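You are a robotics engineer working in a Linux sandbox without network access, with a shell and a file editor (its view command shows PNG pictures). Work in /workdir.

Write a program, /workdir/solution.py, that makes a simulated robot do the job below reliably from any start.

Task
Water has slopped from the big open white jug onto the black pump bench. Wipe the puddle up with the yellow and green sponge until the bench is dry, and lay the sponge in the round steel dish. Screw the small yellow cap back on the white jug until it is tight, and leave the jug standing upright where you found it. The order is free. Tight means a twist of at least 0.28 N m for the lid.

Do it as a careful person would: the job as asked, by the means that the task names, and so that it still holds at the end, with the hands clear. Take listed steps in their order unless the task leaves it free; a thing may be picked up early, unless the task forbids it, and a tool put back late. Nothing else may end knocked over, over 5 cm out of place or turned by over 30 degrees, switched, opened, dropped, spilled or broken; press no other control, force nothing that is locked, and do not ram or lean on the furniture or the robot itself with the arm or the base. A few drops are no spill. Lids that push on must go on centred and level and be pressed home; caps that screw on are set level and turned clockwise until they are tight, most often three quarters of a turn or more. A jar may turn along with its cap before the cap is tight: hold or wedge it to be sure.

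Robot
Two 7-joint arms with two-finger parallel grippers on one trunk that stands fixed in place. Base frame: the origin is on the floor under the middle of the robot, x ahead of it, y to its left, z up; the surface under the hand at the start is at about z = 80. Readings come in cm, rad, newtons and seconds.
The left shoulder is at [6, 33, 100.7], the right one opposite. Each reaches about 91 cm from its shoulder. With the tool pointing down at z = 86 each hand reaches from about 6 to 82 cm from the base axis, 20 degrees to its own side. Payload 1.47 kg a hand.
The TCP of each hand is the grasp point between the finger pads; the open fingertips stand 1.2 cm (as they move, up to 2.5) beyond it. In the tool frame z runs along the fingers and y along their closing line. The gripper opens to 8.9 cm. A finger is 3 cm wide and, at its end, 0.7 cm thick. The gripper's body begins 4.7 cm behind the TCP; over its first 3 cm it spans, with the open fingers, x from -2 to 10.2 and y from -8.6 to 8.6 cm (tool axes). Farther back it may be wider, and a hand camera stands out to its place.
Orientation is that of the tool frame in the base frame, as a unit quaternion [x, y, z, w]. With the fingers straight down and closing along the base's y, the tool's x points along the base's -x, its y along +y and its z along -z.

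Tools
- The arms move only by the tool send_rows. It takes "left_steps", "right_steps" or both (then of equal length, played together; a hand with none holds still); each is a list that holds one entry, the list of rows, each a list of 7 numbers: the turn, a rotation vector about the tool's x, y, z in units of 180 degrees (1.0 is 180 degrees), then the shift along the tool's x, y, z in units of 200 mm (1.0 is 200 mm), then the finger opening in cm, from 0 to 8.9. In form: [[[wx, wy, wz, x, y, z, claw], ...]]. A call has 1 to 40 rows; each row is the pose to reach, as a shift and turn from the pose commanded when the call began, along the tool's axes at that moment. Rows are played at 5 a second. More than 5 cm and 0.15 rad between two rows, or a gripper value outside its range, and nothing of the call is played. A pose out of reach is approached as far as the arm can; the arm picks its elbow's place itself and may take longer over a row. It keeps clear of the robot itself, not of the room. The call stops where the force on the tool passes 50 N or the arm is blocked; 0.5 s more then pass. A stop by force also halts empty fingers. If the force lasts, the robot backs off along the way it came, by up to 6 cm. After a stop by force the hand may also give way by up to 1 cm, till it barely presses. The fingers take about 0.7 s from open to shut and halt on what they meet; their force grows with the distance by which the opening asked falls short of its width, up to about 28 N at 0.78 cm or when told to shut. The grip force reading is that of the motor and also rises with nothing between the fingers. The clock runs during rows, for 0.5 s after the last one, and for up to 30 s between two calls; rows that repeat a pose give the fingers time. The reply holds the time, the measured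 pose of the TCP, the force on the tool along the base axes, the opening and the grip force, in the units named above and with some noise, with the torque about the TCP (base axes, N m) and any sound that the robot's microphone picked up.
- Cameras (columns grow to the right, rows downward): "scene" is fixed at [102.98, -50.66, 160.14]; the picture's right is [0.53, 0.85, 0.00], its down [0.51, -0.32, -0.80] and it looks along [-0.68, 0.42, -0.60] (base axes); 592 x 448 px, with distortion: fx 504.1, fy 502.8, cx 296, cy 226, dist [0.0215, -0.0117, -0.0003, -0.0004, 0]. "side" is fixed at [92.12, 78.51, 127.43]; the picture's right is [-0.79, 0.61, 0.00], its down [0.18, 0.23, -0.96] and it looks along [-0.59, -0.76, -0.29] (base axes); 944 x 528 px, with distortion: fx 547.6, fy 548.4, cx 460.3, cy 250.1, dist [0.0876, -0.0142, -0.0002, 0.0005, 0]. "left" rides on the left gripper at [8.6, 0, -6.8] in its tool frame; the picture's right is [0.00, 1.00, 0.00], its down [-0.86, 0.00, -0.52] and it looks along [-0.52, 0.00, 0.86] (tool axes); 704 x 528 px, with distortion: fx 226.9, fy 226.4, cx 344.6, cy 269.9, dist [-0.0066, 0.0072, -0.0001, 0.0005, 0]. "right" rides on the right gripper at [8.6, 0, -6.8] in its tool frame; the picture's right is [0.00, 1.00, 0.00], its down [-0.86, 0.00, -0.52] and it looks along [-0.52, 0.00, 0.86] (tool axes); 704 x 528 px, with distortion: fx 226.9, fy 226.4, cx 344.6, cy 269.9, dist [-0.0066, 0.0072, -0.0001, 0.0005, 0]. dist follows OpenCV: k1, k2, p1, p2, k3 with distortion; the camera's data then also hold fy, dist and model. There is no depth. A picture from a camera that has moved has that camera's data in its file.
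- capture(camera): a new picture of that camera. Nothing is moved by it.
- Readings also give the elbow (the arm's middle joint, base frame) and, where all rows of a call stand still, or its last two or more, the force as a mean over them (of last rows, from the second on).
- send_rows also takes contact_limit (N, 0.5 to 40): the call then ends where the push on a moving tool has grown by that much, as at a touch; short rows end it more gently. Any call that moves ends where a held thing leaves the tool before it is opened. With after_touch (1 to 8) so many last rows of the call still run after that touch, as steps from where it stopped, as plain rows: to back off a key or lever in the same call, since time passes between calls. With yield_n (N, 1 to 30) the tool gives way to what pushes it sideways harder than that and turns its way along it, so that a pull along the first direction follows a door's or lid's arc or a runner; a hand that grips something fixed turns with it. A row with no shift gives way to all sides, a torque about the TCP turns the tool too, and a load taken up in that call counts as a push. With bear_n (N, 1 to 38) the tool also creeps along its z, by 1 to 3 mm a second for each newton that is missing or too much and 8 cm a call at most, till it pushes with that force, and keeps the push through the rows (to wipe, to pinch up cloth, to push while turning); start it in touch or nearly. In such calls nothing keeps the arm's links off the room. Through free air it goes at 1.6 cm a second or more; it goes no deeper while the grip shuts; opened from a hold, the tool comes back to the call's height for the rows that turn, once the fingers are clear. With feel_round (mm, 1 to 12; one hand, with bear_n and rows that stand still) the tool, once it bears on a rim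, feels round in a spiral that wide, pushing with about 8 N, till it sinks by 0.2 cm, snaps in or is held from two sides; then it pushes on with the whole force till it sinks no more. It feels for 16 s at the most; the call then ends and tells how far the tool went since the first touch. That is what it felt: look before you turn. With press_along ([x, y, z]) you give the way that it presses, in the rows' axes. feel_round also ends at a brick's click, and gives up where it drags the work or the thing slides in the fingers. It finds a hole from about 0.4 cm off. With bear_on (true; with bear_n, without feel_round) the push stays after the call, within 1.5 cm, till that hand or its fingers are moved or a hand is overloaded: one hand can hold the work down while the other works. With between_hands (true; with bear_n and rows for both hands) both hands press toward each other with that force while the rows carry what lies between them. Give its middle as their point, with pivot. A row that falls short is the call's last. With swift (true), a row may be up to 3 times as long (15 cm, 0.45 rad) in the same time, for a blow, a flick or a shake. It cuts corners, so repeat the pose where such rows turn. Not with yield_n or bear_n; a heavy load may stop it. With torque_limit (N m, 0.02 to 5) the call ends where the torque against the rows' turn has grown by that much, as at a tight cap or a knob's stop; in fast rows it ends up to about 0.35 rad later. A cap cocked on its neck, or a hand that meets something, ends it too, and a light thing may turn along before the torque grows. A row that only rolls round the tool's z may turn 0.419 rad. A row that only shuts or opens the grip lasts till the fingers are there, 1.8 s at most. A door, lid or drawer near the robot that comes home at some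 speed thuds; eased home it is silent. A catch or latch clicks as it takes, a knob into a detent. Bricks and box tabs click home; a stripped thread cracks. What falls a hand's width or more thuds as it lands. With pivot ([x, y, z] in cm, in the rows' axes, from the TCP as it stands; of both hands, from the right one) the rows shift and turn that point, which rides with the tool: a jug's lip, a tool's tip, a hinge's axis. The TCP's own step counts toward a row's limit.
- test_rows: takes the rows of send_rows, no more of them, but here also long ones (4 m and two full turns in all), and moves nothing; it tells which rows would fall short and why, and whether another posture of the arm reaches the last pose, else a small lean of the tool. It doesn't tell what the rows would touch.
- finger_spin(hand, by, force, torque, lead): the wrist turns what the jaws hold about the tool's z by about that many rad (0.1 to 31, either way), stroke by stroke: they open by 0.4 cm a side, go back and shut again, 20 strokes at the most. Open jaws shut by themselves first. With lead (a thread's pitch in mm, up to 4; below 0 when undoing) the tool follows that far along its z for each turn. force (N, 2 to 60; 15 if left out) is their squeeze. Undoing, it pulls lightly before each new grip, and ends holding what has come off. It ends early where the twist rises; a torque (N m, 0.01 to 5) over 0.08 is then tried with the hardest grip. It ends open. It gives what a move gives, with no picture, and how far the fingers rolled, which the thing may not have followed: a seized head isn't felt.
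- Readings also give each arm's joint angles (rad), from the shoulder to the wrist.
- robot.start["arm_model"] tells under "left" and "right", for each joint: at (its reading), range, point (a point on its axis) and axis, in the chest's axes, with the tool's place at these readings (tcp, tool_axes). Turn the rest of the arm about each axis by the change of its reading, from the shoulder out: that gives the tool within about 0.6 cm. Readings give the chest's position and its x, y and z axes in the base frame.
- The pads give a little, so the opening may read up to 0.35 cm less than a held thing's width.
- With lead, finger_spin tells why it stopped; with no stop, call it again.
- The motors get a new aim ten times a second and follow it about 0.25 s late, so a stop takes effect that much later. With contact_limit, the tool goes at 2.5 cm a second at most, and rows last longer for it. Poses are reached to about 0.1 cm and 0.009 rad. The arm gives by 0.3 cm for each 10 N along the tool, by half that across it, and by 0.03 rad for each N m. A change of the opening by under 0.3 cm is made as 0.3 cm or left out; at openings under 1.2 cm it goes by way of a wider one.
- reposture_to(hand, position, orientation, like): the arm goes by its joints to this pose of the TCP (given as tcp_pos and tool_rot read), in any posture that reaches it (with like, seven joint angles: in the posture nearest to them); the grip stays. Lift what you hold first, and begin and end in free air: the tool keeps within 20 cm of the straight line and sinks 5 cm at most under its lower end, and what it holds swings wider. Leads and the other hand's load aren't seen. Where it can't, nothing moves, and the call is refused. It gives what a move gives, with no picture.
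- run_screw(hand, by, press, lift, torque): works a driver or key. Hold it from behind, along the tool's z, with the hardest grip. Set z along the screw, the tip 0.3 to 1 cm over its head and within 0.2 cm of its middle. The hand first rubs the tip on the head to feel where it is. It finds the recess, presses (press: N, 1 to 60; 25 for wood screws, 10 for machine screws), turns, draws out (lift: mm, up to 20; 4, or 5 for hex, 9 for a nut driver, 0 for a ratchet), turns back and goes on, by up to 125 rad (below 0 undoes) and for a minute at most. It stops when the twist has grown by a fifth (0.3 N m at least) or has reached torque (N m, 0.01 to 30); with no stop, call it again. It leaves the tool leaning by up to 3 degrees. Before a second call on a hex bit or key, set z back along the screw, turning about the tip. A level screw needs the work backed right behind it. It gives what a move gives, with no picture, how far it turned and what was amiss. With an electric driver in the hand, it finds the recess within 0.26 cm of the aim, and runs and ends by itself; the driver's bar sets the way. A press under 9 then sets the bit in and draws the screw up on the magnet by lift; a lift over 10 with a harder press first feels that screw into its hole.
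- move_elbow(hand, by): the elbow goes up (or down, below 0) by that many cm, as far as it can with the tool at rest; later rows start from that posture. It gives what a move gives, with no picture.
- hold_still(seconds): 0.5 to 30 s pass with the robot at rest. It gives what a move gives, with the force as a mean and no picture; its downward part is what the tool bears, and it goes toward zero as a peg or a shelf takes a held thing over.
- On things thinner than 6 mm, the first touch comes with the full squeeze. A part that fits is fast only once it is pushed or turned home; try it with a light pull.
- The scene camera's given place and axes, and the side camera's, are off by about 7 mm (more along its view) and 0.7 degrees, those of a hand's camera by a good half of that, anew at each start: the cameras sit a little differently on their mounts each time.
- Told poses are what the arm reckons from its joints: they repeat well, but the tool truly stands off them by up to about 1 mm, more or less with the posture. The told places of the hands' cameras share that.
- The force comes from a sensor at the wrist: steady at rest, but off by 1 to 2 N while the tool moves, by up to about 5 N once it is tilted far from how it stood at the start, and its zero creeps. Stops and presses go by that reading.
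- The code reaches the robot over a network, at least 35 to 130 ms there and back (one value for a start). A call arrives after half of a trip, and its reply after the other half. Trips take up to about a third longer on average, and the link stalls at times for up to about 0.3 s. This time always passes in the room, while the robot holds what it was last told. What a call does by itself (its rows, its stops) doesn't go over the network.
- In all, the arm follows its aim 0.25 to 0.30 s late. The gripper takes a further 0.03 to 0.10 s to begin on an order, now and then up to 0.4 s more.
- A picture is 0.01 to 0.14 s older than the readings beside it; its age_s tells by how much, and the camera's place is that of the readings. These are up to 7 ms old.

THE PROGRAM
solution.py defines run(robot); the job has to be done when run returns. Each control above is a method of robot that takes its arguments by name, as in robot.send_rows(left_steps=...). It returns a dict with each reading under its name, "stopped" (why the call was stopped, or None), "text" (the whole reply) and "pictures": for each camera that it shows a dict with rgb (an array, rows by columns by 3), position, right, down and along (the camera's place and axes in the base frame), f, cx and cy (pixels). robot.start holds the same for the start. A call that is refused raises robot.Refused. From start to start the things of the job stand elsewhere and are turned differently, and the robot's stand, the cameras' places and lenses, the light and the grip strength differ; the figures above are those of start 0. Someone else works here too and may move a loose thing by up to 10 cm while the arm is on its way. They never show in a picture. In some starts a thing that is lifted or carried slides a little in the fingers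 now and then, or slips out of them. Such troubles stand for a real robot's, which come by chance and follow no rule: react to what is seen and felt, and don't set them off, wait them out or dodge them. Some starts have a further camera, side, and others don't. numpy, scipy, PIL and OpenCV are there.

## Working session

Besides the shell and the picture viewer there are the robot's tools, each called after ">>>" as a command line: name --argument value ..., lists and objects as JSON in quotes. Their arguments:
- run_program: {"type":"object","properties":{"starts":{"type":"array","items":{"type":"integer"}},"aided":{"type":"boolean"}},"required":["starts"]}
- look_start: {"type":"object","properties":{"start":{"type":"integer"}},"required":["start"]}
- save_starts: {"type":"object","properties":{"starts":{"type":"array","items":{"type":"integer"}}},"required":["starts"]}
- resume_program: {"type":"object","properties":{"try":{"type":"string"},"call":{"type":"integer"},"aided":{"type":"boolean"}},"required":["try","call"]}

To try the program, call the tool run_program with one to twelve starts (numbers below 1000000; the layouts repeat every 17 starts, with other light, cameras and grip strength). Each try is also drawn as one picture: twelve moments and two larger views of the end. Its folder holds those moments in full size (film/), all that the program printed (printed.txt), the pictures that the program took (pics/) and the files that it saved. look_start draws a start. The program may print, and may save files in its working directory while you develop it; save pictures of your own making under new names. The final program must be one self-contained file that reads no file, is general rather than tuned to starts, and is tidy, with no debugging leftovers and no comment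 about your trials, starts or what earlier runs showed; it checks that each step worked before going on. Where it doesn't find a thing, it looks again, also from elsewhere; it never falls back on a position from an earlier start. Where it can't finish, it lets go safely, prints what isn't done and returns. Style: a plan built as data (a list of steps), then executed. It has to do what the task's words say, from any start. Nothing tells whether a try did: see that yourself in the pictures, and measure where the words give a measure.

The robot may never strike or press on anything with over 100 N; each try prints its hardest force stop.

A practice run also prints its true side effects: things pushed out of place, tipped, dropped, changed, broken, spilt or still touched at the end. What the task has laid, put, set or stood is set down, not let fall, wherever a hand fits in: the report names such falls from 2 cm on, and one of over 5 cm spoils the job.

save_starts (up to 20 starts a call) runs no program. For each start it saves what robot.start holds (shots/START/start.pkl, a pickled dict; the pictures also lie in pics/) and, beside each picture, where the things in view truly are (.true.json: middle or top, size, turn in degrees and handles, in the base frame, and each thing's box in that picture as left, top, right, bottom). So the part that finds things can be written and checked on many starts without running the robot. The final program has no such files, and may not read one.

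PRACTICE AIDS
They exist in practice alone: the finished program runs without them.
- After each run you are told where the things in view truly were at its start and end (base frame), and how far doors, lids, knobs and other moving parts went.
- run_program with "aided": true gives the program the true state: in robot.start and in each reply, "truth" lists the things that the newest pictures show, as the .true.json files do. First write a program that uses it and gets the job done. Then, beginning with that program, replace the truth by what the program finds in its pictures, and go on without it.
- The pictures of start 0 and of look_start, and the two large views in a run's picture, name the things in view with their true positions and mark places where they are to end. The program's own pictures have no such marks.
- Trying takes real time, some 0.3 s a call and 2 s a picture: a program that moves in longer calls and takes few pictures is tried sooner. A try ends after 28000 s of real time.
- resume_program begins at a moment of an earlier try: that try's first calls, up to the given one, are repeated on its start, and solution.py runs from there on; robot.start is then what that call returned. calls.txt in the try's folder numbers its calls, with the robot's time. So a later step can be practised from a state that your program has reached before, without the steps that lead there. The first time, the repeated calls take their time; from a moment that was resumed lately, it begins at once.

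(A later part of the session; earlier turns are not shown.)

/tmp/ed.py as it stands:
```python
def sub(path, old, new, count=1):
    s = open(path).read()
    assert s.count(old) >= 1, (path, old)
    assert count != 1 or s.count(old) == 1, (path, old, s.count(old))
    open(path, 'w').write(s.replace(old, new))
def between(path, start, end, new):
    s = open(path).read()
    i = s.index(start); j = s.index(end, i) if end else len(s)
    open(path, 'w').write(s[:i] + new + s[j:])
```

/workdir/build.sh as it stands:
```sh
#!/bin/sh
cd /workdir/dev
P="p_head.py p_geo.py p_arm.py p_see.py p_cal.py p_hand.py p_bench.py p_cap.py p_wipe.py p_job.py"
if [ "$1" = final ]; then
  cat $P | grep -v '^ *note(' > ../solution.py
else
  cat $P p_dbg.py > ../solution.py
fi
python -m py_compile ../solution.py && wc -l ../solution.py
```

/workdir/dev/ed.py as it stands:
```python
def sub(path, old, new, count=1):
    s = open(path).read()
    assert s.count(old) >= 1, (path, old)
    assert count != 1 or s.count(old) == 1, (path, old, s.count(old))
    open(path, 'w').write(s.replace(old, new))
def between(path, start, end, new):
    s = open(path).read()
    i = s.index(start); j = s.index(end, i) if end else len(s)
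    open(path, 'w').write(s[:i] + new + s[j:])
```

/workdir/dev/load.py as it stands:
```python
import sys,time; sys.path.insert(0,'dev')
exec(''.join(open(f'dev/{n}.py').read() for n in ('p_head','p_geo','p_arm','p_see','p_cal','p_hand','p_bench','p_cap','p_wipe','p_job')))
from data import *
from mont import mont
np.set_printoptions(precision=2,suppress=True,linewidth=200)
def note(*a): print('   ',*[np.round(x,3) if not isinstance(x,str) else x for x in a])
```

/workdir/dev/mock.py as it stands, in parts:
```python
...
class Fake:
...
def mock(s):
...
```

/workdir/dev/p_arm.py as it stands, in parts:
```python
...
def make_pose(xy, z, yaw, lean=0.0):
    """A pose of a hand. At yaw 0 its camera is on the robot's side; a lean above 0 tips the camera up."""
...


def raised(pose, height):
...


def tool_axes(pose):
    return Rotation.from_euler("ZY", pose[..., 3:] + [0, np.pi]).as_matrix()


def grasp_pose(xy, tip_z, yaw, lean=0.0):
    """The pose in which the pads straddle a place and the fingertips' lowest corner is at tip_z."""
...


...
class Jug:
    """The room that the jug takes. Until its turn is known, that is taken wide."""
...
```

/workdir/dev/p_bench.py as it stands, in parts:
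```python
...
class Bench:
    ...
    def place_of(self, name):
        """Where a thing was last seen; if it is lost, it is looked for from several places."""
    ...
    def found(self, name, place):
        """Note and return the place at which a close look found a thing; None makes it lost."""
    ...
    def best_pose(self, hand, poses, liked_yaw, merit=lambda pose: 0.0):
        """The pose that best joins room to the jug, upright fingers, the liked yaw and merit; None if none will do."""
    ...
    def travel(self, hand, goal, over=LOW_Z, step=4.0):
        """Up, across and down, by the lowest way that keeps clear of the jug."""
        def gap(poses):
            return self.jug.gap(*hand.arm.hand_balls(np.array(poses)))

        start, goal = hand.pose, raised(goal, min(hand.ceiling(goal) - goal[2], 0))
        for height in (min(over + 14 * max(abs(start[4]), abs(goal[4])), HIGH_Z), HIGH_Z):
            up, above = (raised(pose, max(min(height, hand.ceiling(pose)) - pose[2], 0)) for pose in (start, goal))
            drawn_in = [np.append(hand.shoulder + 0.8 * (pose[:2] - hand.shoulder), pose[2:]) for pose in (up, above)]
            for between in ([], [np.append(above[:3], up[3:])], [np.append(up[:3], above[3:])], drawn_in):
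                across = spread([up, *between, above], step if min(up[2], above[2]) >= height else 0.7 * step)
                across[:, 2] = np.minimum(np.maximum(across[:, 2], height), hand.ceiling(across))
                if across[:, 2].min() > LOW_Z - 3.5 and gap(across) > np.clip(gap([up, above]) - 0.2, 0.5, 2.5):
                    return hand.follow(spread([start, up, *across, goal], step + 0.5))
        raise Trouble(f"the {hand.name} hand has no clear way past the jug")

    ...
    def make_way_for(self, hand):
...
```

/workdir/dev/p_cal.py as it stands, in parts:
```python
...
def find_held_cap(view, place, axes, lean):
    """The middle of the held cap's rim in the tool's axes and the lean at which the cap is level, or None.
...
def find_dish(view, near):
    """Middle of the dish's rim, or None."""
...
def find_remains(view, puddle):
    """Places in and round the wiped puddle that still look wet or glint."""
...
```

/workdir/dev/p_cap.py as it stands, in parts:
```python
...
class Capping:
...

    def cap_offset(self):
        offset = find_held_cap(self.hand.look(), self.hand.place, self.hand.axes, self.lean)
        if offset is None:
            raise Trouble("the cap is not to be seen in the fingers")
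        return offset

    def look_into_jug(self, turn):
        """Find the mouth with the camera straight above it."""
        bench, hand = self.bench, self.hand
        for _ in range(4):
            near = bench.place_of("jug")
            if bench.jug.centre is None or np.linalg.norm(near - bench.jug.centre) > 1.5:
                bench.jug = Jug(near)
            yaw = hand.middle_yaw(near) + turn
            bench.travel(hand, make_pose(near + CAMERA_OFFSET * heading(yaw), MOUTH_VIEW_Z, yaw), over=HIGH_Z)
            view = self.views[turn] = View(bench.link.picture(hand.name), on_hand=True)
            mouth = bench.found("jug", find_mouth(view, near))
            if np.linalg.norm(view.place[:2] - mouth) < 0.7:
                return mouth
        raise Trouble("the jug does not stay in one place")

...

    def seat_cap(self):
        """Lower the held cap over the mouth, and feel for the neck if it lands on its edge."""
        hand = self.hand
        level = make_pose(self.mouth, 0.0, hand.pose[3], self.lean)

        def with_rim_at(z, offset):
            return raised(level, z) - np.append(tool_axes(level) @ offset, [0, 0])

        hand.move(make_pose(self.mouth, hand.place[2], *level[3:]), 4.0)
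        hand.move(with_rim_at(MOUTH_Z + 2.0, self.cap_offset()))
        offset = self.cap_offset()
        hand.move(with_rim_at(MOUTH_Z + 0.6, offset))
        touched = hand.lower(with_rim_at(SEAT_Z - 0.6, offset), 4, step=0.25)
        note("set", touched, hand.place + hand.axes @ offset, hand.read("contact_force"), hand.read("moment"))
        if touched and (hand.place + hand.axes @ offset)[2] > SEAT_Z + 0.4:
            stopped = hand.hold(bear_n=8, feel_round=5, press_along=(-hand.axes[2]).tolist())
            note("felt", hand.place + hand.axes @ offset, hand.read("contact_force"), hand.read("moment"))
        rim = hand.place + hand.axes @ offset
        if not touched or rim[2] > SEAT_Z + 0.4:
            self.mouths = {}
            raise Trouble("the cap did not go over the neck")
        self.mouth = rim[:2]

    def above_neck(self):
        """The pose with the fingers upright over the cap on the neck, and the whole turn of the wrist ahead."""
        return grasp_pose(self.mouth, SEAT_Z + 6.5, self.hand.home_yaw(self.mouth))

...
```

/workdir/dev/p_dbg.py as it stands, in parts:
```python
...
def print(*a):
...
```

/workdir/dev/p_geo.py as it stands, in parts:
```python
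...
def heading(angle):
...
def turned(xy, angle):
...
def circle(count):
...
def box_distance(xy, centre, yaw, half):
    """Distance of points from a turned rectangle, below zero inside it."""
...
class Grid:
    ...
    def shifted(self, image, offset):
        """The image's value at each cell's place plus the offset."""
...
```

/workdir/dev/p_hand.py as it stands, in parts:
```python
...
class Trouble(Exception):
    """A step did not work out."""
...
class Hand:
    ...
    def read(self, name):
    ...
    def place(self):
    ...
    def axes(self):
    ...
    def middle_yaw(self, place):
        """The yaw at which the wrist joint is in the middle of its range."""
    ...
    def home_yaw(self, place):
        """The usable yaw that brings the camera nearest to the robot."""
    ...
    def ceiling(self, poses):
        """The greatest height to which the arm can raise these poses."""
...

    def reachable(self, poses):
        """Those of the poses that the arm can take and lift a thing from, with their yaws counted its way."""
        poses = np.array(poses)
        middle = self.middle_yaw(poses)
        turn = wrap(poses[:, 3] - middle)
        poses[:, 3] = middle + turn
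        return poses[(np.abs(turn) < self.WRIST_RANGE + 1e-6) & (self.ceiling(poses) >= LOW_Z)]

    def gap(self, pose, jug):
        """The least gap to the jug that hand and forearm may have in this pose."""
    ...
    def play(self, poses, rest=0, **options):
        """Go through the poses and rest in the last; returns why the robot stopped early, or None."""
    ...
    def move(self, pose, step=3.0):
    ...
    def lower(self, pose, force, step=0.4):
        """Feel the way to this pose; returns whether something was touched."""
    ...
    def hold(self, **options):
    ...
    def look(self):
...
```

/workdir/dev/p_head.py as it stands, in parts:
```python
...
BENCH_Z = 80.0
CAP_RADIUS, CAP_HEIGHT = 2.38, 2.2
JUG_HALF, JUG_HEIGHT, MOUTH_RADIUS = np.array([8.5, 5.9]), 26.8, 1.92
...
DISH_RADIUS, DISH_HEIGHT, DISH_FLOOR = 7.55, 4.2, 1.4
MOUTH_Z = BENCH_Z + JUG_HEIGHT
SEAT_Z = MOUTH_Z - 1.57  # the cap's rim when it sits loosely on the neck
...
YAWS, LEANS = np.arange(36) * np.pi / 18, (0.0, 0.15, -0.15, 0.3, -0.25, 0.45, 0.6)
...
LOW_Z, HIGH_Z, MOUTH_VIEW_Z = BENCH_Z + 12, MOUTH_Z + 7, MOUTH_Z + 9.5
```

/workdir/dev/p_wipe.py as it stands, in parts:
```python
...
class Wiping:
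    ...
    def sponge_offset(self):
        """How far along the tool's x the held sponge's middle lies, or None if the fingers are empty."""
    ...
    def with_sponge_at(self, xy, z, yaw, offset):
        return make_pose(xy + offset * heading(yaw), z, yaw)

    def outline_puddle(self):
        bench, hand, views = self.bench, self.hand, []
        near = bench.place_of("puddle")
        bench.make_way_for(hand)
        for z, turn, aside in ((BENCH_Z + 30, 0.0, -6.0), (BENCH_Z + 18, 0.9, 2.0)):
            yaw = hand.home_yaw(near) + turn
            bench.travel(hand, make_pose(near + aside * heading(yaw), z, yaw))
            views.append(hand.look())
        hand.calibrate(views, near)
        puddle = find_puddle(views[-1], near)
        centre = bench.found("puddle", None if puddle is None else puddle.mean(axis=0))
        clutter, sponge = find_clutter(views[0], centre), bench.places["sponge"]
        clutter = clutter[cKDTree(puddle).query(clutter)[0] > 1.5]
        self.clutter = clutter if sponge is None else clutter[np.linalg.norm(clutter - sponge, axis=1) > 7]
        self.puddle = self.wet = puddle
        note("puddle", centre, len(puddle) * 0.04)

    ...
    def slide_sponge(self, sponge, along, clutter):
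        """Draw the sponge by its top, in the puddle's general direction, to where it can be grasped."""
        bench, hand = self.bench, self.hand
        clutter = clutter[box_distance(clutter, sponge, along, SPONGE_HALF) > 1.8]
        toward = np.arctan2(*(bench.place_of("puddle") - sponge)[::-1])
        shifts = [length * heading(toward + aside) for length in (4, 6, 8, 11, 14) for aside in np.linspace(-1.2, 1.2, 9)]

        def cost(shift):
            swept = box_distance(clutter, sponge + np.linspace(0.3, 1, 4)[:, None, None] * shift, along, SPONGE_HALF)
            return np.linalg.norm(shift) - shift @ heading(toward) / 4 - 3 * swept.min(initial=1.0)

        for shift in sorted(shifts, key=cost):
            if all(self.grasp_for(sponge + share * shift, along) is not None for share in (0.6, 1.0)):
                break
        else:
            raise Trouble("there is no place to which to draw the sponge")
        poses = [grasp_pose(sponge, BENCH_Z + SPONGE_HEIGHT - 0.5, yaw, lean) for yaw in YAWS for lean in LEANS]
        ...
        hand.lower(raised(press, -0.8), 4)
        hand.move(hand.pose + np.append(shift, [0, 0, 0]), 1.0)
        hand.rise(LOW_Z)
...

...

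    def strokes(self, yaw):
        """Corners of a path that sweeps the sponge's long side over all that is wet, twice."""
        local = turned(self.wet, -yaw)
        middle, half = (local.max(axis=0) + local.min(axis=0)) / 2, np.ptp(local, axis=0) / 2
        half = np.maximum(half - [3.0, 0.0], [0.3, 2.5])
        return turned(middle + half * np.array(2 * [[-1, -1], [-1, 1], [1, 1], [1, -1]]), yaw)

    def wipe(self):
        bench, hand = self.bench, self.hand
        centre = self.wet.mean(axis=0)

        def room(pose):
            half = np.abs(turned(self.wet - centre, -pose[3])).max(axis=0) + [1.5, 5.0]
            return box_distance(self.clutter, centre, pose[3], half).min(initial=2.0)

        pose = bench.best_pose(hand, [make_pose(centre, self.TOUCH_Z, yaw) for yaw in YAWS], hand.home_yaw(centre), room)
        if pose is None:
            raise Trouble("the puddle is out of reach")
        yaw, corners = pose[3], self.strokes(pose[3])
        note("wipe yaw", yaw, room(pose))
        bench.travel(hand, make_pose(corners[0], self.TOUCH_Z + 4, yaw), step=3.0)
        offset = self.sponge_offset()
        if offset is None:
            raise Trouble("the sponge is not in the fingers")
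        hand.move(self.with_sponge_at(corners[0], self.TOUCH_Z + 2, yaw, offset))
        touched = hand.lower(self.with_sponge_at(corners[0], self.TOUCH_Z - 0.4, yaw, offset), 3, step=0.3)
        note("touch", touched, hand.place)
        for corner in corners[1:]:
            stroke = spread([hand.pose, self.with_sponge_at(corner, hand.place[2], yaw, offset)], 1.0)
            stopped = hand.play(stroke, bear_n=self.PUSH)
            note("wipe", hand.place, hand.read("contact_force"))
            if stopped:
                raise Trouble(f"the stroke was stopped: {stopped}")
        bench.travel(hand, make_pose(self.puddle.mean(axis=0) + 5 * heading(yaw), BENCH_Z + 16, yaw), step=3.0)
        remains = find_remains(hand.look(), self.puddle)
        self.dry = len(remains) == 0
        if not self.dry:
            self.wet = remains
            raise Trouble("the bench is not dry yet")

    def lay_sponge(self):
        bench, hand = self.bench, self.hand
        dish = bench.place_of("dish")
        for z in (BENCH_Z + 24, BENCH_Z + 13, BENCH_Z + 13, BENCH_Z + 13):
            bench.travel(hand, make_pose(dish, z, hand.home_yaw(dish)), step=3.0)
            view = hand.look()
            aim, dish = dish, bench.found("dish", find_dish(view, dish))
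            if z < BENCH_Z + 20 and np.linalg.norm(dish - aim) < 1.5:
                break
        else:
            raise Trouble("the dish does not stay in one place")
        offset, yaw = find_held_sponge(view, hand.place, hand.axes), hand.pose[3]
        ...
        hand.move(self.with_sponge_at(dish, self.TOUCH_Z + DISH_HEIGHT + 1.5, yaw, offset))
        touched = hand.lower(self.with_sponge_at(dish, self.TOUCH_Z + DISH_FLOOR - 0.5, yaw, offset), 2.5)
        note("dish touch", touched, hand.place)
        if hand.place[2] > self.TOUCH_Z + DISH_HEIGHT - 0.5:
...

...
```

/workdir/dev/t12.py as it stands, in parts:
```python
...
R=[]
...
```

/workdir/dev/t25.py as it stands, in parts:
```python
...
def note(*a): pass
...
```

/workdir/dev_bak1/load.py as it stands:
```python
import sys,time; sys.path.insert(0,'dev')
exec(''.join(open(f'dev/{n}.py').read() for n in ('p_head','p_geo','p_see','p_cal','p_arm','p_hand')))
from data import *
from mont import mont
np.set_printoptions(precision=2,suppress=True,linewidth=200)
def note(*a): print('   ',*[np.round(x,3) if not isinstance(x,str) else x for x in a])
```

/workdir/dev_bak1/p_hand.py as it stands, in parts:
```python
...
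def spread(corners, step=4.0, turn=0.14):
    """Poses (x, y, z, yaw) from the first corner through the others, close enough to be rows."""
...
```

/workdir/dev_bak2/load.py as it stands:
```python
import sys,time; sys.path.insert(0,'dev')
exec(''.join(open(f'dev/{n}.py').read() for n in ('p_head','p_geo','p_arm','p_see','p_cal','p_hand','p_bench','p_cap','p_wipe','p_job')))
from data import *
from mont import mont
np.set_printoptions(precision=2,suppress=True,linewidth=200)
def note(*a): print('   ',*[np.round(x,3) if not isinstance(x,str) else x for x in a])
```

```bash
cd /workdir; cat > /tmp/p2.py <<'EOF'
exec(open('/workdir/dev/ed.py').read())
import os; os.chdir('/workdir/dev')
sub('p_head.py', 'CAP_RADIUS, CAP_HEIGHT = 2.38, 2.2', 'CAP_RADIUS, CAP_HEIGHT = 2.36, 2.2')
between('p_cap.py', '    def cap_offset(self):', '    def look_into_jug', '''    def held_cap(self):
        """Where the cap's rim is in the tool's axes, and the lean at which it is level."""
        held = find_held_cap(self.hand.look(), self.hand.place, self.hand.axes, self.lean)
        if held is None:
            raise Trouble("the cap is not to be seen in the fingers")
        return held

''')
between('p_cap.py', '    def seat_cap(self):', '    def above_neck', '''    def seat_cap(self):
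        """Lower the held cap level over the mouth, and feel for the neck if it lands on its edge."""
        hand, yaw = self.hand, self.hand.pose[3]

        def with_rim_at(z):
            level = make_pose(self.mouth, z, yaw, lean)
            return level - np.append(tool_axes(level) @ offset, [0, 0])

        hand.move(make_pose(self.mouth, hand.place[2], yaw, self.lean), 4.0)
        for height in (2.0, 0.6):
            offset, lean = self.held_cap()
            hand.move(with_rim_at(MOUTH_Z + height))
        touched = hand.lower(with_rim_at(SEAT_Z - 0.6), 4, step=0.25)
        note("set", touched, hand.place + hand.axes @ offset, hand.read("contact_force"), hand.read("moment"))
        if touched and (hand.place + hand.axes @ offset)[2] > SEAT_Z + 0.4:
            hand.hold(bear_n=8, feel_round=5, press_along=(-hand.axes[2]).tolist())
            note("felt", hand.place + hand.axes @ offset, hand.read("contact_force"), hand.read("moment"))
        rim = hand.place + hand.axes @ offset
        if not touched or rim[2] > SEAT_Z + 0.4:
            self.mouths = {}
            raise Trouble("the cap did not go over the neck")
        self.mouth = rim[:2]

''')
sub('p_hand.py', '''    def reachable(self, poses):''', '''    def drawn_in(self, pose, z):
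        """The pose, drawn toward the shoulder until the arm can raise it to this height."""
        while self.ceiling(pose) < z:
            pose = pose + np.append(0.005 * (self.shoulder - pose[:2]), [0, 0, 0])
        return pose

    def reachable(self, poses):''')
sub('p_bench.py', 'drawn_in = [np.append(hand.shoulder + 0.8 * (pose[:2] - hand.shoulder), pose[2:]) for pose in (up, above)]', 'nearer = [hand.drawn_in(pose, height) for pose in (up, above)]')
sub('p_bench.py', 'above[3:])], drawn_in):', 'above[3:])], nearer):')
sub('p_wipe.py', '''        return make_pose(xy + offset * heading(yaw), z, yaw)
''', '''        return self.hand.drawn_in(make_pose(xy + offset * heading(yaw), z, yaw), z)
''')
sub('p_wipe.py', '''            bench.travel(hand, make_pose(near + aside * heading(yaw), z, yaw))
''', '''            bench.travel(hand, hand.drawn_in(make_pose(near + aside * heading(yaw), z, yaw), z))
''')
between('p_wipe.py', '    def strokes(self, yaw):', '    def lay_sponge', '''    def strokes(self, yaw):
        """Corners of a path that sweeps the sponge's long side over all that is wet, twice."""
        local = turned(self.wet, -yaw)
        middle, half = (local.max(axis=0) + local.min(axis=0)) / 2, np.ptp(local, axis=0) / 2
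        half = np.maximum(half - [3.0, 0.0], [0.3, 2.5])
        corners = turned(middle + half * np.array([[-1, -1], [-1, 1], [1, 1], [1, -1]]), yaw)
        nearest = np.linalg.norm(corners - self.hand.shoulder, axis=1).argmin()
        return corners[(nearest + np.arange(9)) % 4]

    def look_past_sponge(self, place, z):
        """A picture from over a place, with the held sponge to one side of it."""
        hand = self.hand
        pose = self.bench.best_pose(hand, [make_pose(place + 7 * heading(yaw), z, yaw) for yaw in YAWS], hand.pose[3],
                                    lambda pose: min(hand.ceiling(pose) - z, 0))
        if pose is None:
            raise Trouble("there is no pose from which to look")
        self.bench.travel(hand, pose, step=3.0)
        return hand.look()

    def wipe(self):
        bench, hand = self.bench, self.hand
        centre = self.wet.mean(axis=0)

        def room(pose):
            half = np.abs(turned(self.wet - centre, -pose[3])).max(axis=0) + [1.5, 5.0]
            return box_distance(self.clutter, centre, pose[3], half).min(initial=2.0)

        pose = bench.best_pose(hand, [make_pose(centre, self.TOUCH_Z, yaw) for yaw in YAWS], hand.home_yaw(centre), room)
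        if pose is None:
            raise Trouble("the puddle is out of reach")
        yaw, corners = pose[3], self.strokes(pose[3])
        note("wipe yaw", yaw, room(pose))
        bench.travel(hand, make_pose(corners[0], self.TOUCH_Z + 4, yaw), step=3.0)
        offset = self.sponge_offset()
        if offset is None:
            raise Trouble("the sponge is not in the fingers")
        hand.move(self.with_sponge_at(corners[0], self.TOUCH_Z + 2, yaw, offset))
        hand.lower(self.with_sponge_at(corners[0], self.TOUCH_Z - 0.4, yaw, offset), 3, step=0.3)
        note("touch", hand.place)
        for corner in corners[1:]:
            stroke = spread([hand.pose, self.with_sponge_at(corner, hand.place[2], yaw, offset)], 1.0)
            stopped = hand.play(stroke, bear_n=self.PUSH)
            note("wipe", hand.place, hand.read("contact_force"))
            if stopped:
                raise Trouble(f"the stroke was stopped: {stopped}")
        remains = find_remains(self.look_past_sponge(self.puddle.mean(axis=0), BENCH_Z + 16), self.puddle)
        self.dry = len(remains) == 0
        if not self.dry:
            self.wet = remains
            raise Trouble("the bench is not dry yet")

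''')
sub('p_wipe.py', '''        dish = bench.place_of("dish")
        for z in (BENCH_Z + 24, BENCH_Z + 13, BENCH_Z + 13, BENCH_Z + 13):
            bench.travel(hand, make_pose(dish, z, hand.home_yaw(dish)), step=3.0)
            view = hand.look()
            aim, dish = dish, bench.found("dish", find_dish(view, dish))
            if z < BENCH_Z + 20 and np.linalg.norm(dish - aim) < 1.5:
                break
''', '''        dish = bench.place_of("dish")
        dish = bench.found("dish", find_dish(self.look_past_sponge(dish, BENCH_Z + 22), dish))
        for _ in range(3):
            bench.travel(hand, make_pose(dish, BENCH_Z + 13, hand.home_yaw(dish)), step=3.0)
            view = hand.look()
            aim, dish = dish, bench.found("dish", find_dish(view, dish))
            if np.linalg.norm(dish - aim) < 1.5:
                break
''')
sub('p_wipe.py', '''        touched = hand.lower(self.with_sponge_at(dish, self.TOUCH_Z + DISH_FLOOR - 0.5, yaw, offset), 2.5)
        note("dish touch", touched, hand.place)''', '''        hand.lower(self.with_sponge_at(dish, self.TOUCH_Z + DISH_FLOOR - 0.5, yaw, offset), 2.5)
        note("dish touch", hand.place)''')
EOF
python /tmp/p2.py; ./build.sh; python dev/t19.py 0 1; python dev/t19.py 1 12
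```

```text
1330 ../solution.py
0 - [ 47. -14.] [ 49.3 -43.8] cap turn 1.49 lean 0.00 gap 12.5 viewz 116.3 worst 5.2 35.8 rows 97 36 t 0.2
1 - [ 57. -14.] [ 47.  -31.3] cap turn 1.56 lean -0.15 gap 3.7 viewz 116.3 worst 3.7 12.2 rows 88 33 t 0.4
2 - [ 52. -24.] [ 43.7 -45.7] cap turn 1.55 lean 0.00 gap 3.0 viewz 116.3 worst 3.0 7.3 rows 96 42 t 0.3
3 - [ 62. -29.] [ 51.3 -43.4] cap turn 1.50 lean -0.15 gap 4.0 viewz 116.3 worst 4.0 10.6 rows 92 30 t 0.4
4 - [ 62. -19.] [ 51.7 -30. ] cap turn 1.49 lean -0.25 gap 3.1 viewz 116.3 worst 3.1 4.1 rows 89 40 t 0.4
5 - [ 52. -19.] [ 45. -51.] cap turn 1.62 lean 0.00 gap 13.4 viewz 116.3 worst 5.3 25.0 rows 104 38 t 0.2
6 - [ 47. -24.] [ 42.  -39.3] cap turn 1.52 lean -0.25 gap 3.2 viewz 116.3 worst 3.2 3.4 rows 92 46 t 0.5
7 - [ 57. -19.] [ 47.  -44.3] cap turn 1.65 lean 0.00 gap 6.7 viewz 116.3 worst 5.3 19.1 rows 98 48 t 0.3
8 - [ 67. -14.] [ 53.1 -31.8] cap turn 1.61 lean -0.15 gap 4.1 viewz 116.3 SLIDE worst 4.1 15.1 rows 92 24 t 0.4
9 - [ 57. -19.] [ 49.  -49.6] cap turn 1.65 lean 0.00 gap 11.3 viewz 116.3 worst 5.1 22.7 rows 101 49 t 0.2
10 - [ 52. -19.] [ 48.1 -50.6] cap turn 1.62 lean 0.00 gap 13.0 viewz 116.3 worst 5.3 22.2 rows 103 41 t 0.2
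11 - [ 52. -24.] [ 47.4 -56.5] cap turn 1.55 lean 0.00 gap 15.5 viewz 116.3 worst 5.5 20.3 rows 103 34 t 0.2
12 - [ 52. -14.] [ 49.9 -42.7] cap turn 1.53 lean 0.00 gap 8.9 viewz 116.3 worst 5.1 9.8 rows 97 37 t 0.2
13 - [ 52. -19.] [ 44.7 -35.2] cap turn 1.62 lean -0.25 gap 4.6 viewz 116.3 worst 4.3 8.8 rows 88 40 t 0.6
14 - [ 57. -19.] [ 48.6 -43.4] cap turn 1.65 lean 0.00 gap 5.1 viewz 116.3 worst 5.1 10.7 rows 96 32 t 0.2
15 - [ 52. -19.] [ 41.4 -53.2] cap turn 1.62 lean 0.00 gap 14.4 viewz 116.3 worst 5.3 27.4 rows 105 39 t 0.2
16 - [ 52. -24.] [ 41.6 -38.8] cap turn 1.54 lean -0.25 gap 3.3 viewz 116.3 worst 3.3 8.0 rows 92 38 t 0.7
4 sp [ 62. -19.] [ 51.7 -30. ] cap turn 1.49 lean -0.25 gap 3.1 viewz 116.3 worst 3.1 1.5 rows 89 43 t 0.4
8 jug [ 67. -14.] [ 57.71 -26.8 ]  TROUBLE the right hand has no clear way past the jug worst 5.5 36.4 rows 34 8 t 0.2
```

```bash
cd /workdir; cat > dev/t27.py <<'EOF'
exec(open('dev/mock.py').read())
b,th=mock(8); jug=np.array([57.71,-26.8]); jy=np.radians(th['water jug']['yaw']); cap=np.array([67.,-14])
b.jug=Jug(jug,jy,JUG_HALF); R,L=b.right,b.left; R.true=L.true=b.jug; b.places=dict(cap=cap,jug=jug)
def view(turn):
    yaw=R.middle_yaw(jug)+turn; b.travel(R,make_pose(jug+8.6*heading(yaw),MOUTH_VIEW_Z,yaw),over=HIGH_Z); print(R.p,R.ceiling(R.p))
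b.make_way_for(R); view(np.pi/2); view(-np.pi/2)
pose = b.best_pose(R, [grasp_pose(cap, BENCH_Z + 0.5, yaw, lean) for yaw in YAWS for lean in LEANS], R.middle_yaw(cap) + np.pi/2)
print(jy,pose,R.ceiling(pose),R.gap(pose,b.jug),[R.gap(raised(pose,h),b.jug) for h in (3,6,9,12,15)])
EOF
python dev/t27.py
```

```text
[ 58.73 -35.34 116.3   -1.45   0.  ] 119.3239194311698
[ 56.69 -18.26 116.3   -4.59   0.  ] 119.3239194311698
-1.6057029118347832 [ 67.19 -13.68  83.1   -2.09  -0.25] 93.50790971724044 3.045774547688456 [np.float64(3.978024045590589), np.float64(3.978024045590589), np.float64(3.978024045590589), np.float64(3.978024045590589), -inf]
```

```bash
cd /workdir; cat > /tmp/p3.py <<'EOF'
exec(open('/workdir/dev/ed.py').read())
import os; os.chdir('/workdir/dev')
sub('p_arm.py', '''def tool_axes(pose):''', '''def shifted(pose, xy):
    return pose + np.append(xy, [0, 0, 0])


def tool_axes(pose):''')
sub('p_hand.py', 'pose = pose + np.append(0.005 * (self.shoulder - pose[:2]), [0, 0, 0])', 'pose = shifted(pose, 0.005 * (self.shoulder - pose[:2]))')
sub('p_wipe.py', 'hand.move(hand.pose + np.append(shift, [0, 0, 0]), 1.0)', 'hand.move(shifted(hand.pose, shift), 1.0)')
sub('p_bench.py', '''            nearer = [hand.drawn_in(pose, height) for pose in (up, above)]
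            for between in ([], [np.append(above[:3], up[3:])], [np.append(up[:3], above[3:])], nearer):
''', '''            ways = [[], [np.append(above[:3], up[3:])], [np.append(up[:3], above[3:])]]
            if height == HIGH_Z:
                ways += [[hand.drawn_in(pose, height) for pose in (up, above)]]
                ways += [[hand.drawn_in(shifted(pose, 12 * way), pose[2])] for pose in (above, up) for way in circle(8)]
            for between in ways:
''')
EOF
python /tmp/p3.py; ./build.sh; for k in 1 2 3 4; do python dev/t19.py $k 14 > /tmp/m$k.txt & done; wait; cat /tmp/m?.txt
```

```text
1337 ../solution.py
4 sp [ 62. -19.] [ 51.7 -30. ] cap turn 1.49 lean -0.25 gap 3.1 viewz 116.3 worst 3.1 1.5 rows 89 43 t 0.8
3 cap [ 55.87 -34.99] [ 51.3 -43.4] cap turn 1.08 lean -0.25 gap 1.2 viewz 116.3 worst 1.2 10.6 rows 86 30 t 0.6
3 cap [ 53.15 -32.44] [ 51.3 -43.4] cap turn 1.20 lean -0.25 gap 1.5 viewz 116.3 worst 1.5 10.6 rows 88 30 t 0.7
13 cap [ 46.93 -23.41] [ 44.7 -35.2] cap turn 1.68 lean -0.15 gap 1.4 viewz 116.3 worst 1.4 8.8 rows 90 40 t 0.8
```

>>> run_program --starts '[12,15,17,18,22,23,25,28,29,30,31,37]' --aided true

```text
start 12: the program ran to its end; ended at 162 s after 92 calls; force stops 0; side effects: none; picture: runs/016_start12/film.png
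truly, at the start (base frame, cm): sponge middle [39.2, -17.7, 81.6]; steel parts dish middle [42.9, 38.7, 82.1], turned -167.0 degrees; water jug middle [49.9, -42.7, 93.4], turned 104.0 degrees
truly, at the end (base frame, cm): sponge middle [43.1, 38.9, 83.0]; steel parts dish middle [42.9, 38.7, 82.1], turned -167.0 degrees; water jug middle [50.1, -42.5, 93.4], turned 102.0 degrees; lid middle [50.1, -42.5, 106.1], turned 154.0 degrees
truly, parts that move: pump outlet clamp screw turns from 0 (shut) to 720 (open) degrees: 630 at the start, 630 to 630 on the way, 630 at the end; gauge coupler first cam lever turns from 0 (shut) to 125 (open) degrees: 0 at the start, 0 to 0 on the way, 0 at the end; gauge coupler second cam lever turns from 0 (shut) to 125 (open) degrees: 0 at the start, 0 to 0 on the way, 0 at the end; test valve lever turns from 0 (shut) to 90 (open) degrees: 0 at the start, 0 to 0 on the way, 0 at the end; spare clamp screw turns from 0 (shut) to 720 (open) degrees: 0 at the start, 0 to 0 on the way, 0 at the end; spare clamp screw turns from 0 (shut) to 720 (open) degrees: 0 at the start, 0 to 0 on the way, 0 at the end; dust cap second cam lever turns from 0 (shut) to 125 (open) degrees: -0 at the start, -0 to -0 on the way, -0 at the end; gauge needle turns from 0 (shut) to 270 (open) degrees: 0 at the start, 0 to 0 on the way, 0 at the end
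The jug is capped, the bench dry and the sponge in the dish.

start 15: the program ran to its end; ended at 160 s after 93 calls; force stops 0; side effects: none; picture: runs/016_start15/film.png
truly, at the start (base frame, cm): sponge middle [52.9, -6.3, 81.6]; steel parts dish middle [53.5, 42.2, 82.1], turned -83.0 degrees; water jug middle [41.4, -53.2, 93.4], turned -92.0 degrees
truly, at the end (base frame, cm): sponge middle [53.8, 42.5, 83.0]; steel parts dish middle [53.5, 42.2, 82.1], turned -83.0 degrees; water jug middle [41.4, -53.1, 93.4], turned -93.0 degrees; lid middle [41.4, -53.1, 106.1], turned 122.0 degrees
truly, parts that move: gauge coupler first cam lever turns from 0 (shut) to 125 (open) degrees: 0 at the start, 0 to 0 on the way, 0 at the end; gauge coupler second cam lever turns from 0 (shut) to 125 (open) degrees: 0 at the start, 0 to 0 on the way, 0 at the end; test valve lever turns from 0 (shut) to 90 (open) degrees: 0 at the start, 0 to 0 on the way, 0 at the end; spare clamp screw turns from 0 (shut) to 720 (open) degrees: 0 at the start, 0 to 0 on the way, 0 at the end; dust cap second cam lever turns from 0 (shut) to 125 (open) degrees: -0 at the start, -0 to -0 on the way, -0 at the end; dust cap first cam lever turns from 0 (shut) to 125 (open) degrees: -0 at the start, -0 to -0 on the way, -0 at the end; gauge needle turns from 0 (shut) to 270 (open) degrees: 0 at the start, 0 to 0 on the way, 0 at the end; spare clamp screw turns from 0 (shut) to 720 (open) degrees: 0 at the start, 0 to 0 on the way, 0 at the end
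The jug is capped, the bench dry and the sponge in the dish.

start 17: the program ran to its end; ended at 173 s after 96 calls; force stops 0; side effects: none; picture: runs/016_start17/film.png
truly, at the start (base frame, cm): sponge middle [30.9, 7.8, 81.6]; steel parts dish middle [48.6, 39.5, 82.1], turned -147.0 degrees; water jug middle [49.3, -43.8, 93.4], turned 4.0 degrees
truly, at the end (base frame, cm): sponge middle [48.8, 39.7, 83.0]; steel parts dish middle [48.6, 39.5, 82.1], turned -147.0 degrees; water jug middle [49.4, -43.7, 93.4], turned 2.0 degrees; lid middle [49.4, -43.7, 106.1], turned 150.0 degrees
truly, parts that move: pump outlet clamp screw turns from 0 (shut) to 720 (open) degrees: 630 at the start, 630 to 630 on the way, 630 at the end; gauge coupler first cam lever turns from 0 (shut) to 125 (open) degrees: 0 at the start, 0 to 0 on the way, 0 at the end; gauge coupler second cam lever turns from 0 (shut) to 125 (open) degrees: 0 at the start, 0 to 0 on the way, 0 at the end; test valve lever turns from 0 (shut) to 90 (open) degrees: 0 at the start, 0 to 0 on the way, 0 at the end; spare clamp screw turns from 0 (shut) to 720 (open) degrees: 0 at the start, 0 to 0 on the way, 0 at the end; dust cap second cam lever turns from 0 (shut) to 125 (open) degrees: -0 at the start, -0 to -0 on the way, -0 at the end; dust cap first cam lever turns from 0 (shut) to 125 (open) degrees: -0 at the start, -0 to -0 on the way, -0 at the end; gauge needle turns from 0 (shut) to 270 (open) degrees: 0 at the start, 0 to 0 on the way, 0 at the end
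The jug is capped, the bench dry and the sponge in the dish.

start 18: the program ran to its end; ended at 156 s after 93 calls; force stops 0; side effects: none; picture: runs/016_start18/film.png
truly, at the start (base frame, cm): sponge middle [42.3, -4.6, 81.6]; steel parts dish middle [54.4, 29.1, 82.1], turned 110.0 degrees; water jug middle [47.0, -31.3, 93.4], turned -166.0 degrees
truly, at the end (base frame, cm): sponge middle [54.8, 29.2, 83.0]; steel parts dish middle [54.4, 29.1, 82.1], turned 110.0 degrees; water jug middle [47.0, -31.3, 93.4], turned -166.0 degrees; lid middle [47.0, -31.3, 106.1], turned 165.0 degrees
truly, parts that move: pump outlet clamp screw turns from 0 (shut) to 720 (open) degrees: 630 at the start, 630 to 630 on the way, 630 at the end; gauge coupler first cam lever turns from 0 (shut) to 125 (open) degrees: 0 at the start, 0 to 0 on the way, 0 at the end; gauge coupler second cam lever turns from 0 (shut) to 125 (open) degrees: 0 at the start, 0 to 0 on the way, 0 at the end; test valve lever turns from 0 (shut) to 90 (open) degrees: 0 at the start, 0 to 0 on the way, 0 at the end; spare clamp screw turns from 0 (shut) to 720 (open) degrees: 0 at the start, 0 to 0 on the way, 0 at the end; spare clamp screw turns from 0 (shut) to 720 (open) degrees: 0 at the start, 0 to 0 on the way, 0 at the end; dust cap second cam lever turns from 0 (shut) to 125 (open) degrees: -0 at the start, -0 to -0 on the way, -0 at the end; gauge needle turns from 0 (shut) to 270 (open) degrees: 0 at the start, 0 to 0 on the way, 0 at the end
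The jug is capped, the bench dry and the sponge in the dish.

start 22: the program ran to its end; ended at 161 s after 95 calls; force stops 0; side effects: none; picture: runs/016_start22/film.png
truly, at the start (base frame, cm): sponge middle [51.8, -8.2, 81.6]; steel parts dish middle [47.2, 36.3, 82.1], turned 143.0 degrees; water jug middle [45.0, -51.0, 93.4], turned 160.0 degrees
truly, at the end (base frame, cm): sponge middle [47.6, 36.5, 83.0]; steel parts dish middle [47.2, 36.3, 82.1], turned 143.0 degrees; water jug middle [45.0, -51.0, 93.4], turned 161.0 degrees; lid middle [45.0, -51.0, 106.1], turned 143.0 degrees
truly, parts that move: pump outlet clamp screw turns from 0 (shut) to 720 (open) degrees: 630 at the start, 630 to 630 on the way, 630 at the end; gauge coupler first cam lever turns from 0 (shut) to 125 (open) degrees: 0 at the start, 0 to 0 on the way, 0 at the end; gauge coupler second cam lever turns from 0 (shut) to 125 (open) degrees: 0 at the start, 0 to 0 on the way, 0 at the end; test valve lever turns from 0 (shut) to 90 (open) degrees: 0 at the start, 0 to 0 on the way, 0 at the end; dust cap second cam lever turns from 0 (shut) to 125 (open) degrees: -0 at the start, -0 to -0 on the way, -0 at the end; dust cap first cam lever turns from 0 (shut) to 125 (open) degrees: -0 at the start, -0 to -0 on the way, -0 at the end; gauge needle turns from 0 (shut) to 270 (open) degrees: 0 at the start, 0 to 0 on the way, 0 at the end; spare clamp screw turns from 0 (shut) to 720 (open) degrees: 0 at the start, 0 to 0 on the way, 0 at the end
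The jug is capped, the bench dry and the sponge in the dish.

start 23: the program ran to its end; ended at 159 s after 93 calls; force stops 0; side effects: none; picture: runs/016_start23/film.png
truly, at the start (base frame, cm): sponge middle [32.1, -17.9, 81.6]; steel parts dish middle [49.0, 28.9, 82.1], turned -40.0 degrees; water jug middle [42.0, -39.3, 93.4], turned 117.0 degrees; test valve lever middle [56.6, -3.5, 84.5], turned to 0.0 degrees (shut 0.0, open 90.0); dust cap second cam lever middle [54.9, 9.8, 81.8], turned to -0.0 degrees (shut 0.0, open 125.0); battery plug middle [63.5, 23.8, 89.3], turned 90.0 degrees; dust cap middle [57.5, 10.1, 81.8], turned -10.0 degrees; dust cap first cam lever middle [59.9, 8.9, 81.8], turned to -0.0 degrees (shut 0.0, open 125.0); gauge coupler middle [58.2, -6.0, 82.7], turned -177.0 degrees; battery lead middle [69.4, 34.3, 98.7]
truly, at the end (base frame, cm): sponge middle [49.4, 29.0, 83.0]; steel parts dish middle [49.0, 28.9, 82.1], turned -40.0 degrees; water jug middle [42.0, -39.3, 93.4], turned 117.0 degrees; lid middle [42.0, -39.3, 106.1], turned 168.0 degrees
truly, parts that move: test valve lever turns from 0 (shut) to 90 (open) degrees: 0 at the start, 0 to 0 on the way, 0 at the end; dust cap second cam lever turns from 0 (shut) to 125 (open) degrees: -0 at the start, -0 to -0 on the way, -0 at the end; dust cap first cam lever turns from 0 (shut) to 125 (open) degrees: -0 at the start, -0 to -0 on the way, -0 at the end; pump outlet clamp screw turns from 0 (shut) to 720 (open) degrees: 630 at the start, 630 to 630 on the way, 630 at the end; gauge coupler first cam lever turns from 0 (shut) to 125 (open) degrees: 0 at the start, 0 to 0 on the way, 0 at the end; gauge coupler second cam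 lever turns from 0 (shut) to 125 (open) degrees: 0 at the start, 0 to 0 on the way, 0 at the end; spare clamp screw turns from 0 (shut) to 720 (open) degrees: 0 at the start, 0 to 0 on the way, 0 at the end; gauge needle turns from 0 (shut) to 270 (open) degrees: 0 at the start, 0 to 0 on the way, 0 at the end
The jug is capped, the bench dry and the sponge in the dish.

start 25: the program ran to its end; ended at 171 s after 99 calls; force stops 0; side effects: none; picture: runs/016_start25/film.png
truly, at the start (base frame, cm): sponge middle [66.4, -3.5, 81.6]; steel parts dish middle [63.9, 45.4, 82.1], turned -20.0 degrees; water jug middle [53.1, -31.8, 93.4], turned -92.0 degrees
truly, at the end (base frame, cm): sponge middle [64.2, 45.5, 83.0]; steel parts dish middle [63.9, 45.4, 82.1], turned -20.0 degrees; water jug middle [53.2, -31.7, 93.4], turned -94.0 degrees; lid middle [53.2, -31.7, 106.1], turned -132.0 degrees
truly, parts that move: gauge coupler first cam lever turns from 0 (shut) to 125 (open) degrees: 0 at the start, 0 to 0 on the way, 0 at the end; gauge coupler second cam lever turns from 0 (shut) to 125 (open) degrees: 0 at the start, 0 to 0 on the way, 0 at the end; test valve lever turns from 0 (shut) to 90 (open) degrees: 0 at the start, 0 to 0 on the way, 0 at the end; spare clamp screw turns from 0 (shut) to 720 (open) degrees: 0 at the start, 0 to 0 on the way, 0 at the end; pump outlet clamp screw turns from 0 (shut) to 720 (open) degrees: 630 at the start, 630 to 630 on the way, 630 at the end; spare clamp screw turns from 0 (shut) to 720 (open) degrees: 0 at the start, 0 to 0 on the way, 0 at the end; dust cap second cam lever turns from 0 (shut) to 125 (open) degrees: -0 at the start, -0 to -0 on the way, -0 at the end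; gauge needle turns from 0 (shut) to 270 (open) degrees: 0 at the start, 0 to 0 on the way, 0 at the end
The jug is capped, the bench dry and the sponge in the dish.

start 28: the program ran to its end; ended at 170 s after 97 calls; force stops 0; side effects: none; picture: runs/016_start28/film.png
truly, at the start (base frame, cm): sponge middle [40.2, -22.9, 81.6]; steel parts dish middle [44.2, 19.2, 82.1], turned 73.0 degrees; water jug middle [47.4, -56.5, 93.4], turned 14.0 degrees
truly, at the end (base frame, cm): sponge middle [44.4, 19.3, 83.0]; steel parts dish middle [44.2, 19.2, 82.1], turned 73.0 degrees; water jug middle [47.4, -56.5, 93.4], turned 14.0 degrees; lid middle [47.4, -56.5, 106.1], turned 150.0 degrees
truly, parts that move: pump outlet clamp screw turns from 0 (shut) to 720 (open) degrees: 630 at the start, 630 to 630 on the way, 630 at the end; gauge coupler first cam lever turns from 0 (shut) to 125 (open) degrees: 0 at the start, 0 to 0 on the way, 0 at the end; gauge coupler second cam lever turns from 0 (shut) to 125 (open) degrees: 0 at the start, 0 to 0 on the way, 0 at the end; test valve lever turns from 0 (shut) to 90 (open) degrees: 0 at the start, 0 to 0 on the way, 0 at the end; spare clamp screw turns from 0 (shut) to 720 (open) degrees: 0 at the start, 0 to 0 on the way, 0 at the end; spare clamp screw turns from 0 (shut) to 720 (open) degrees: 0 at the start, 0 to 0 on the way, 0 at the end; dust cap second cam lever turns from 0 (shut) to 125 (open) degrees: -0 at the start, -0 to -0 on the way, -0 at the end; gauge needle turns from 0 (shut) to 270 (open) degrees: 0 at the start, 0 to 0 on the way, 0 at the end
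The jug is capped, the bench dry and the sponge in the dish.

start 29: the program ran to its end; ended at 158 s after 94 calls; force stops 0; side effects: none; picture: runs/016_start29/film.png
truly, at the start (base frame, cm): sponge middle [39.2, -17.7, 81.6]; steel parts dish middle [42.9, 38.7, 82.1], turned -167.0 degrees; water jug middle [49.9, -42.7, 93.4], turned 104.0 degrees
truly, at the end (base frame, cm): sponge middle [43.0, 38.9, 83.0]; steel parts dish middle [42.9, 38.7, 82.1], turned -167.0 degrees; water jug middle [49.9, -42.7, 93.4], turned 104.0 degrees; lid middle [49.9, -42.7, 106.1], turned 154.0 degrees
truly, parts that move: pump outlet clamp screw turns from 0 (shut) to 720 (open) degrees: 630 at the start, 630 to 630 on the way, 630 at the end; gauge coupler first cam lever turns from 0 (shut) to 125 (open) degrees: 0 at the start, 0 to 0 on the way, 0 at the end; gauge coupler second cam lever turns from 0 (shut) to 125 (open) degrees: 0 at the start, 0 to 0 on the way, 0 at the end; test valve lever turns from 0 (shut) to 90 (open) degrees: 0 at the start, 0 to 0 on the way, 0 at the end; spare clamp screw turns from 0 (shut) to 720 (open) degrees: 0 at the start, 0 to 0 on the way, 0 at the end; spare clamp screw turns from 0 (shut) to 720 (open) degrees: 0 at the start, 0 to 0 on the way, 0 at the end; dust cap second cam lever turns from 0 (shut) to 125 (open) degrees: -0 at the start, -0 to -0 on the way, -0 at the end; gauge needle turns from 0 (shut) to 270 (open) degrees: 0 at the start, 0 to 0 on the way, 0 at the end
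The jug is capped, the bench dry and the sponge in the dish.

start 30: the program ran to its end; ended at 160 s after 93 calls; force stops 0; side effects: none; picture: runs/016_start30/film.png
truly, at the start (base frame, cm): sponge middle [42.6, -7.2, 81.6]; steel parts dish middle [48.0, 26.1, 82.1], turned 61.0 degrees; water jug middle [44.7, -35.2, 93.4], turned -154.0 degrees
truly, at the end (base frame, cm): sponge middle [48.4, 26.2, 83.0]; steel parts dish middle [48.0, 26.1, 82.1], turned 61.0 degrees; water jug middle [44.7, -35.2, 93.4], turned -155.0 degrees; lid middle [44.7, -35.2, 106.1], turned 178.0 degrees
truly, parts that move: pump outlet clamp screw turns from 0 (shut) to 720 (open) degrees: 630 at the start, 630 to 630 on the way, 630 at the end; gauge coupler first cam lever turns from 0 (shut) to 125 (open) degrees: 0 at the start, 0 to 0 on the way, 0 at the end; gauge coupler second cam lever turns from 0 (shut) to 125 (open) degrees: 0 at the start, 0 to 0 on the way, 0 at the end; test valve lever turns from 0 (shut) to 90 (open) degrees: 0 at the start, 0 to 0 on the way, 0 at the end; spare clamp screw turns from 0 (shut) to 720 (open) degrees: 0 at the start, 0 to 0 on the way, 0 at the end; spare clamp screw turns from 0 (shut) to 720 (open) degrees: 0 at the start, 0 to 0 on the way, 0 at the end; dust cap second cam lever turns from 0 (shut) to 125 (open) degrees: -0 at the start, -0 to -0 on the way, -0 at the end; gauge needle turns from 0 (shut) to 270 (open) degrees: 0 at the start, 0 to 0 on the way, 0 at the end
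The jug is capped, the bench dry and the sponge in the dish.

start 31: the program ran to its end; ended at 159 s after 97 calls; force stops 0; side effects: none; picture: runs/016_start31/film.png
truly, at the start (base frame, cm): sponge middle [44.5, -16.3, 81.6]; steel parts dish middle [51.1, 52.8, 82.1], turned 101.0 degrees; water jug middle [48.6, -43.4, 93.4], turned 39.0 degrees; test valve lever middle [66.6, 1.5, 84.5], turned to 0.0 degrees (shut 0.0, open 90.0)
truly, at the end (base frame, cm): sponge middle [51.2, 53.0, 83.0]; steel parts dish middle [51.1, 52.8, 82.1], turned 101.0 degrees; water jug middle [48.7, -43.3, 93.4], turned 37.0 degrees; lid middle [48.7, -43.3, 106.1], turned 149.0 degrees
truly, parts that move: test valve lever turns from 0 (shut) to 90 (open) degrees: 0 at the start, 0 to 0 on the way, 0 at the end; pump outlet clamp screw turns from 0 (shut) to 720 (open) degrees: 630 at the start, 630 to 630 on the way, 630 at the end; gauge coupler first cam lever turns from 0 (shut) to 125 (open) degrees: 0 at the start, 0 to 0 on the way, 0 at the end; gauge coupler second cam lever turns from 0 (shut) to 125 (open) degrees: 0 at the start, 0 to 0 on the way, 0 at the end; spare clamp screw turns from 0 (shut) to 720 (open) degrees: 0 at the start, 0 to 0 on the way, 0 at the end; spare clamp screw turns from 0 (shut) to 720 (open) degrees: 0 at the start, 0 to 0 on the way, 0 at the end; dust cap second cam lever turns from 0 (shut) to 125 (open) degrees: -0 at the start, -0 to -0 on the way, -0 at the end; gauge needle turns from 0 (shut) to 270 (open) degrees: 0 at the start, 0 to 0 on the way, 0 at the end
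The jug is capped, the bench dry and the sponge in the dish.

start 37: the program ran to its end; ended at 170 s after 99 calls; force stops 0; side effects: none; picture: runs/016_start37/film.png
truly, at the start (base frame, cm): sponge middle [53.1, -15.5, 81.6]; steel parts dish middle [54.8, 43.7, 82.1], turned -81.0 degrees; water jug middle [51.3, -43.4, 93.4], turned -40.0 degrees
truly, at the end (base frame, cm): sponge middle [54.9, 44.0, 83.0]; steel parts dish middle [54.8, 43.7, 82.1], turned -81.0 degrees; water jug middle [51.3, -43.4, 93.4], turned -40.0 degrees; lid middle [51.3, -43.4, 106.1], turned 170.0 degrees
truly, parts that move: gauge coupler first cam lever turns from 0 (shut) to 125 (open) degrees: 0 at the start, 0 to 0 on the way, 0 at the end; test valve lever turns from 0 (shut) to 90 (open) degrees: 0 at the start, 0 to 0 on the way, 0 at the end; gauge coupler second cam lever turns from 0 (shut) to 125 (open) degrees: 0 at the start, 0 to 0 on the way, 0 at the end; pump outlet clamp screw turns from 0 (shut) to 720 (open) degrees: 630 at the start, 630 to 630 on the way, 630 at the end; spare clamp screw turns from 0 (shut) to 720 (open) degrees: 0 at the start, 0 to 0 on the way, 0 at the end; dust cap second cam lever turns from 0 (shut) to 125 (open) degrees: -0 at the start, -0 to -0 on the way, -0 at the end; dust cap first cam lever turns from 0 (shut) to 125 (open) degrees: -0 at the start, -0 to -0 on the way, -0 at the end; gauge needle turns from 0 (shut) to 270 (open) degrees: 0 at the start, 0 to 0 on the way, 0 at the end
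The jug is capped, the bench dry and the sponge in the dish.
```

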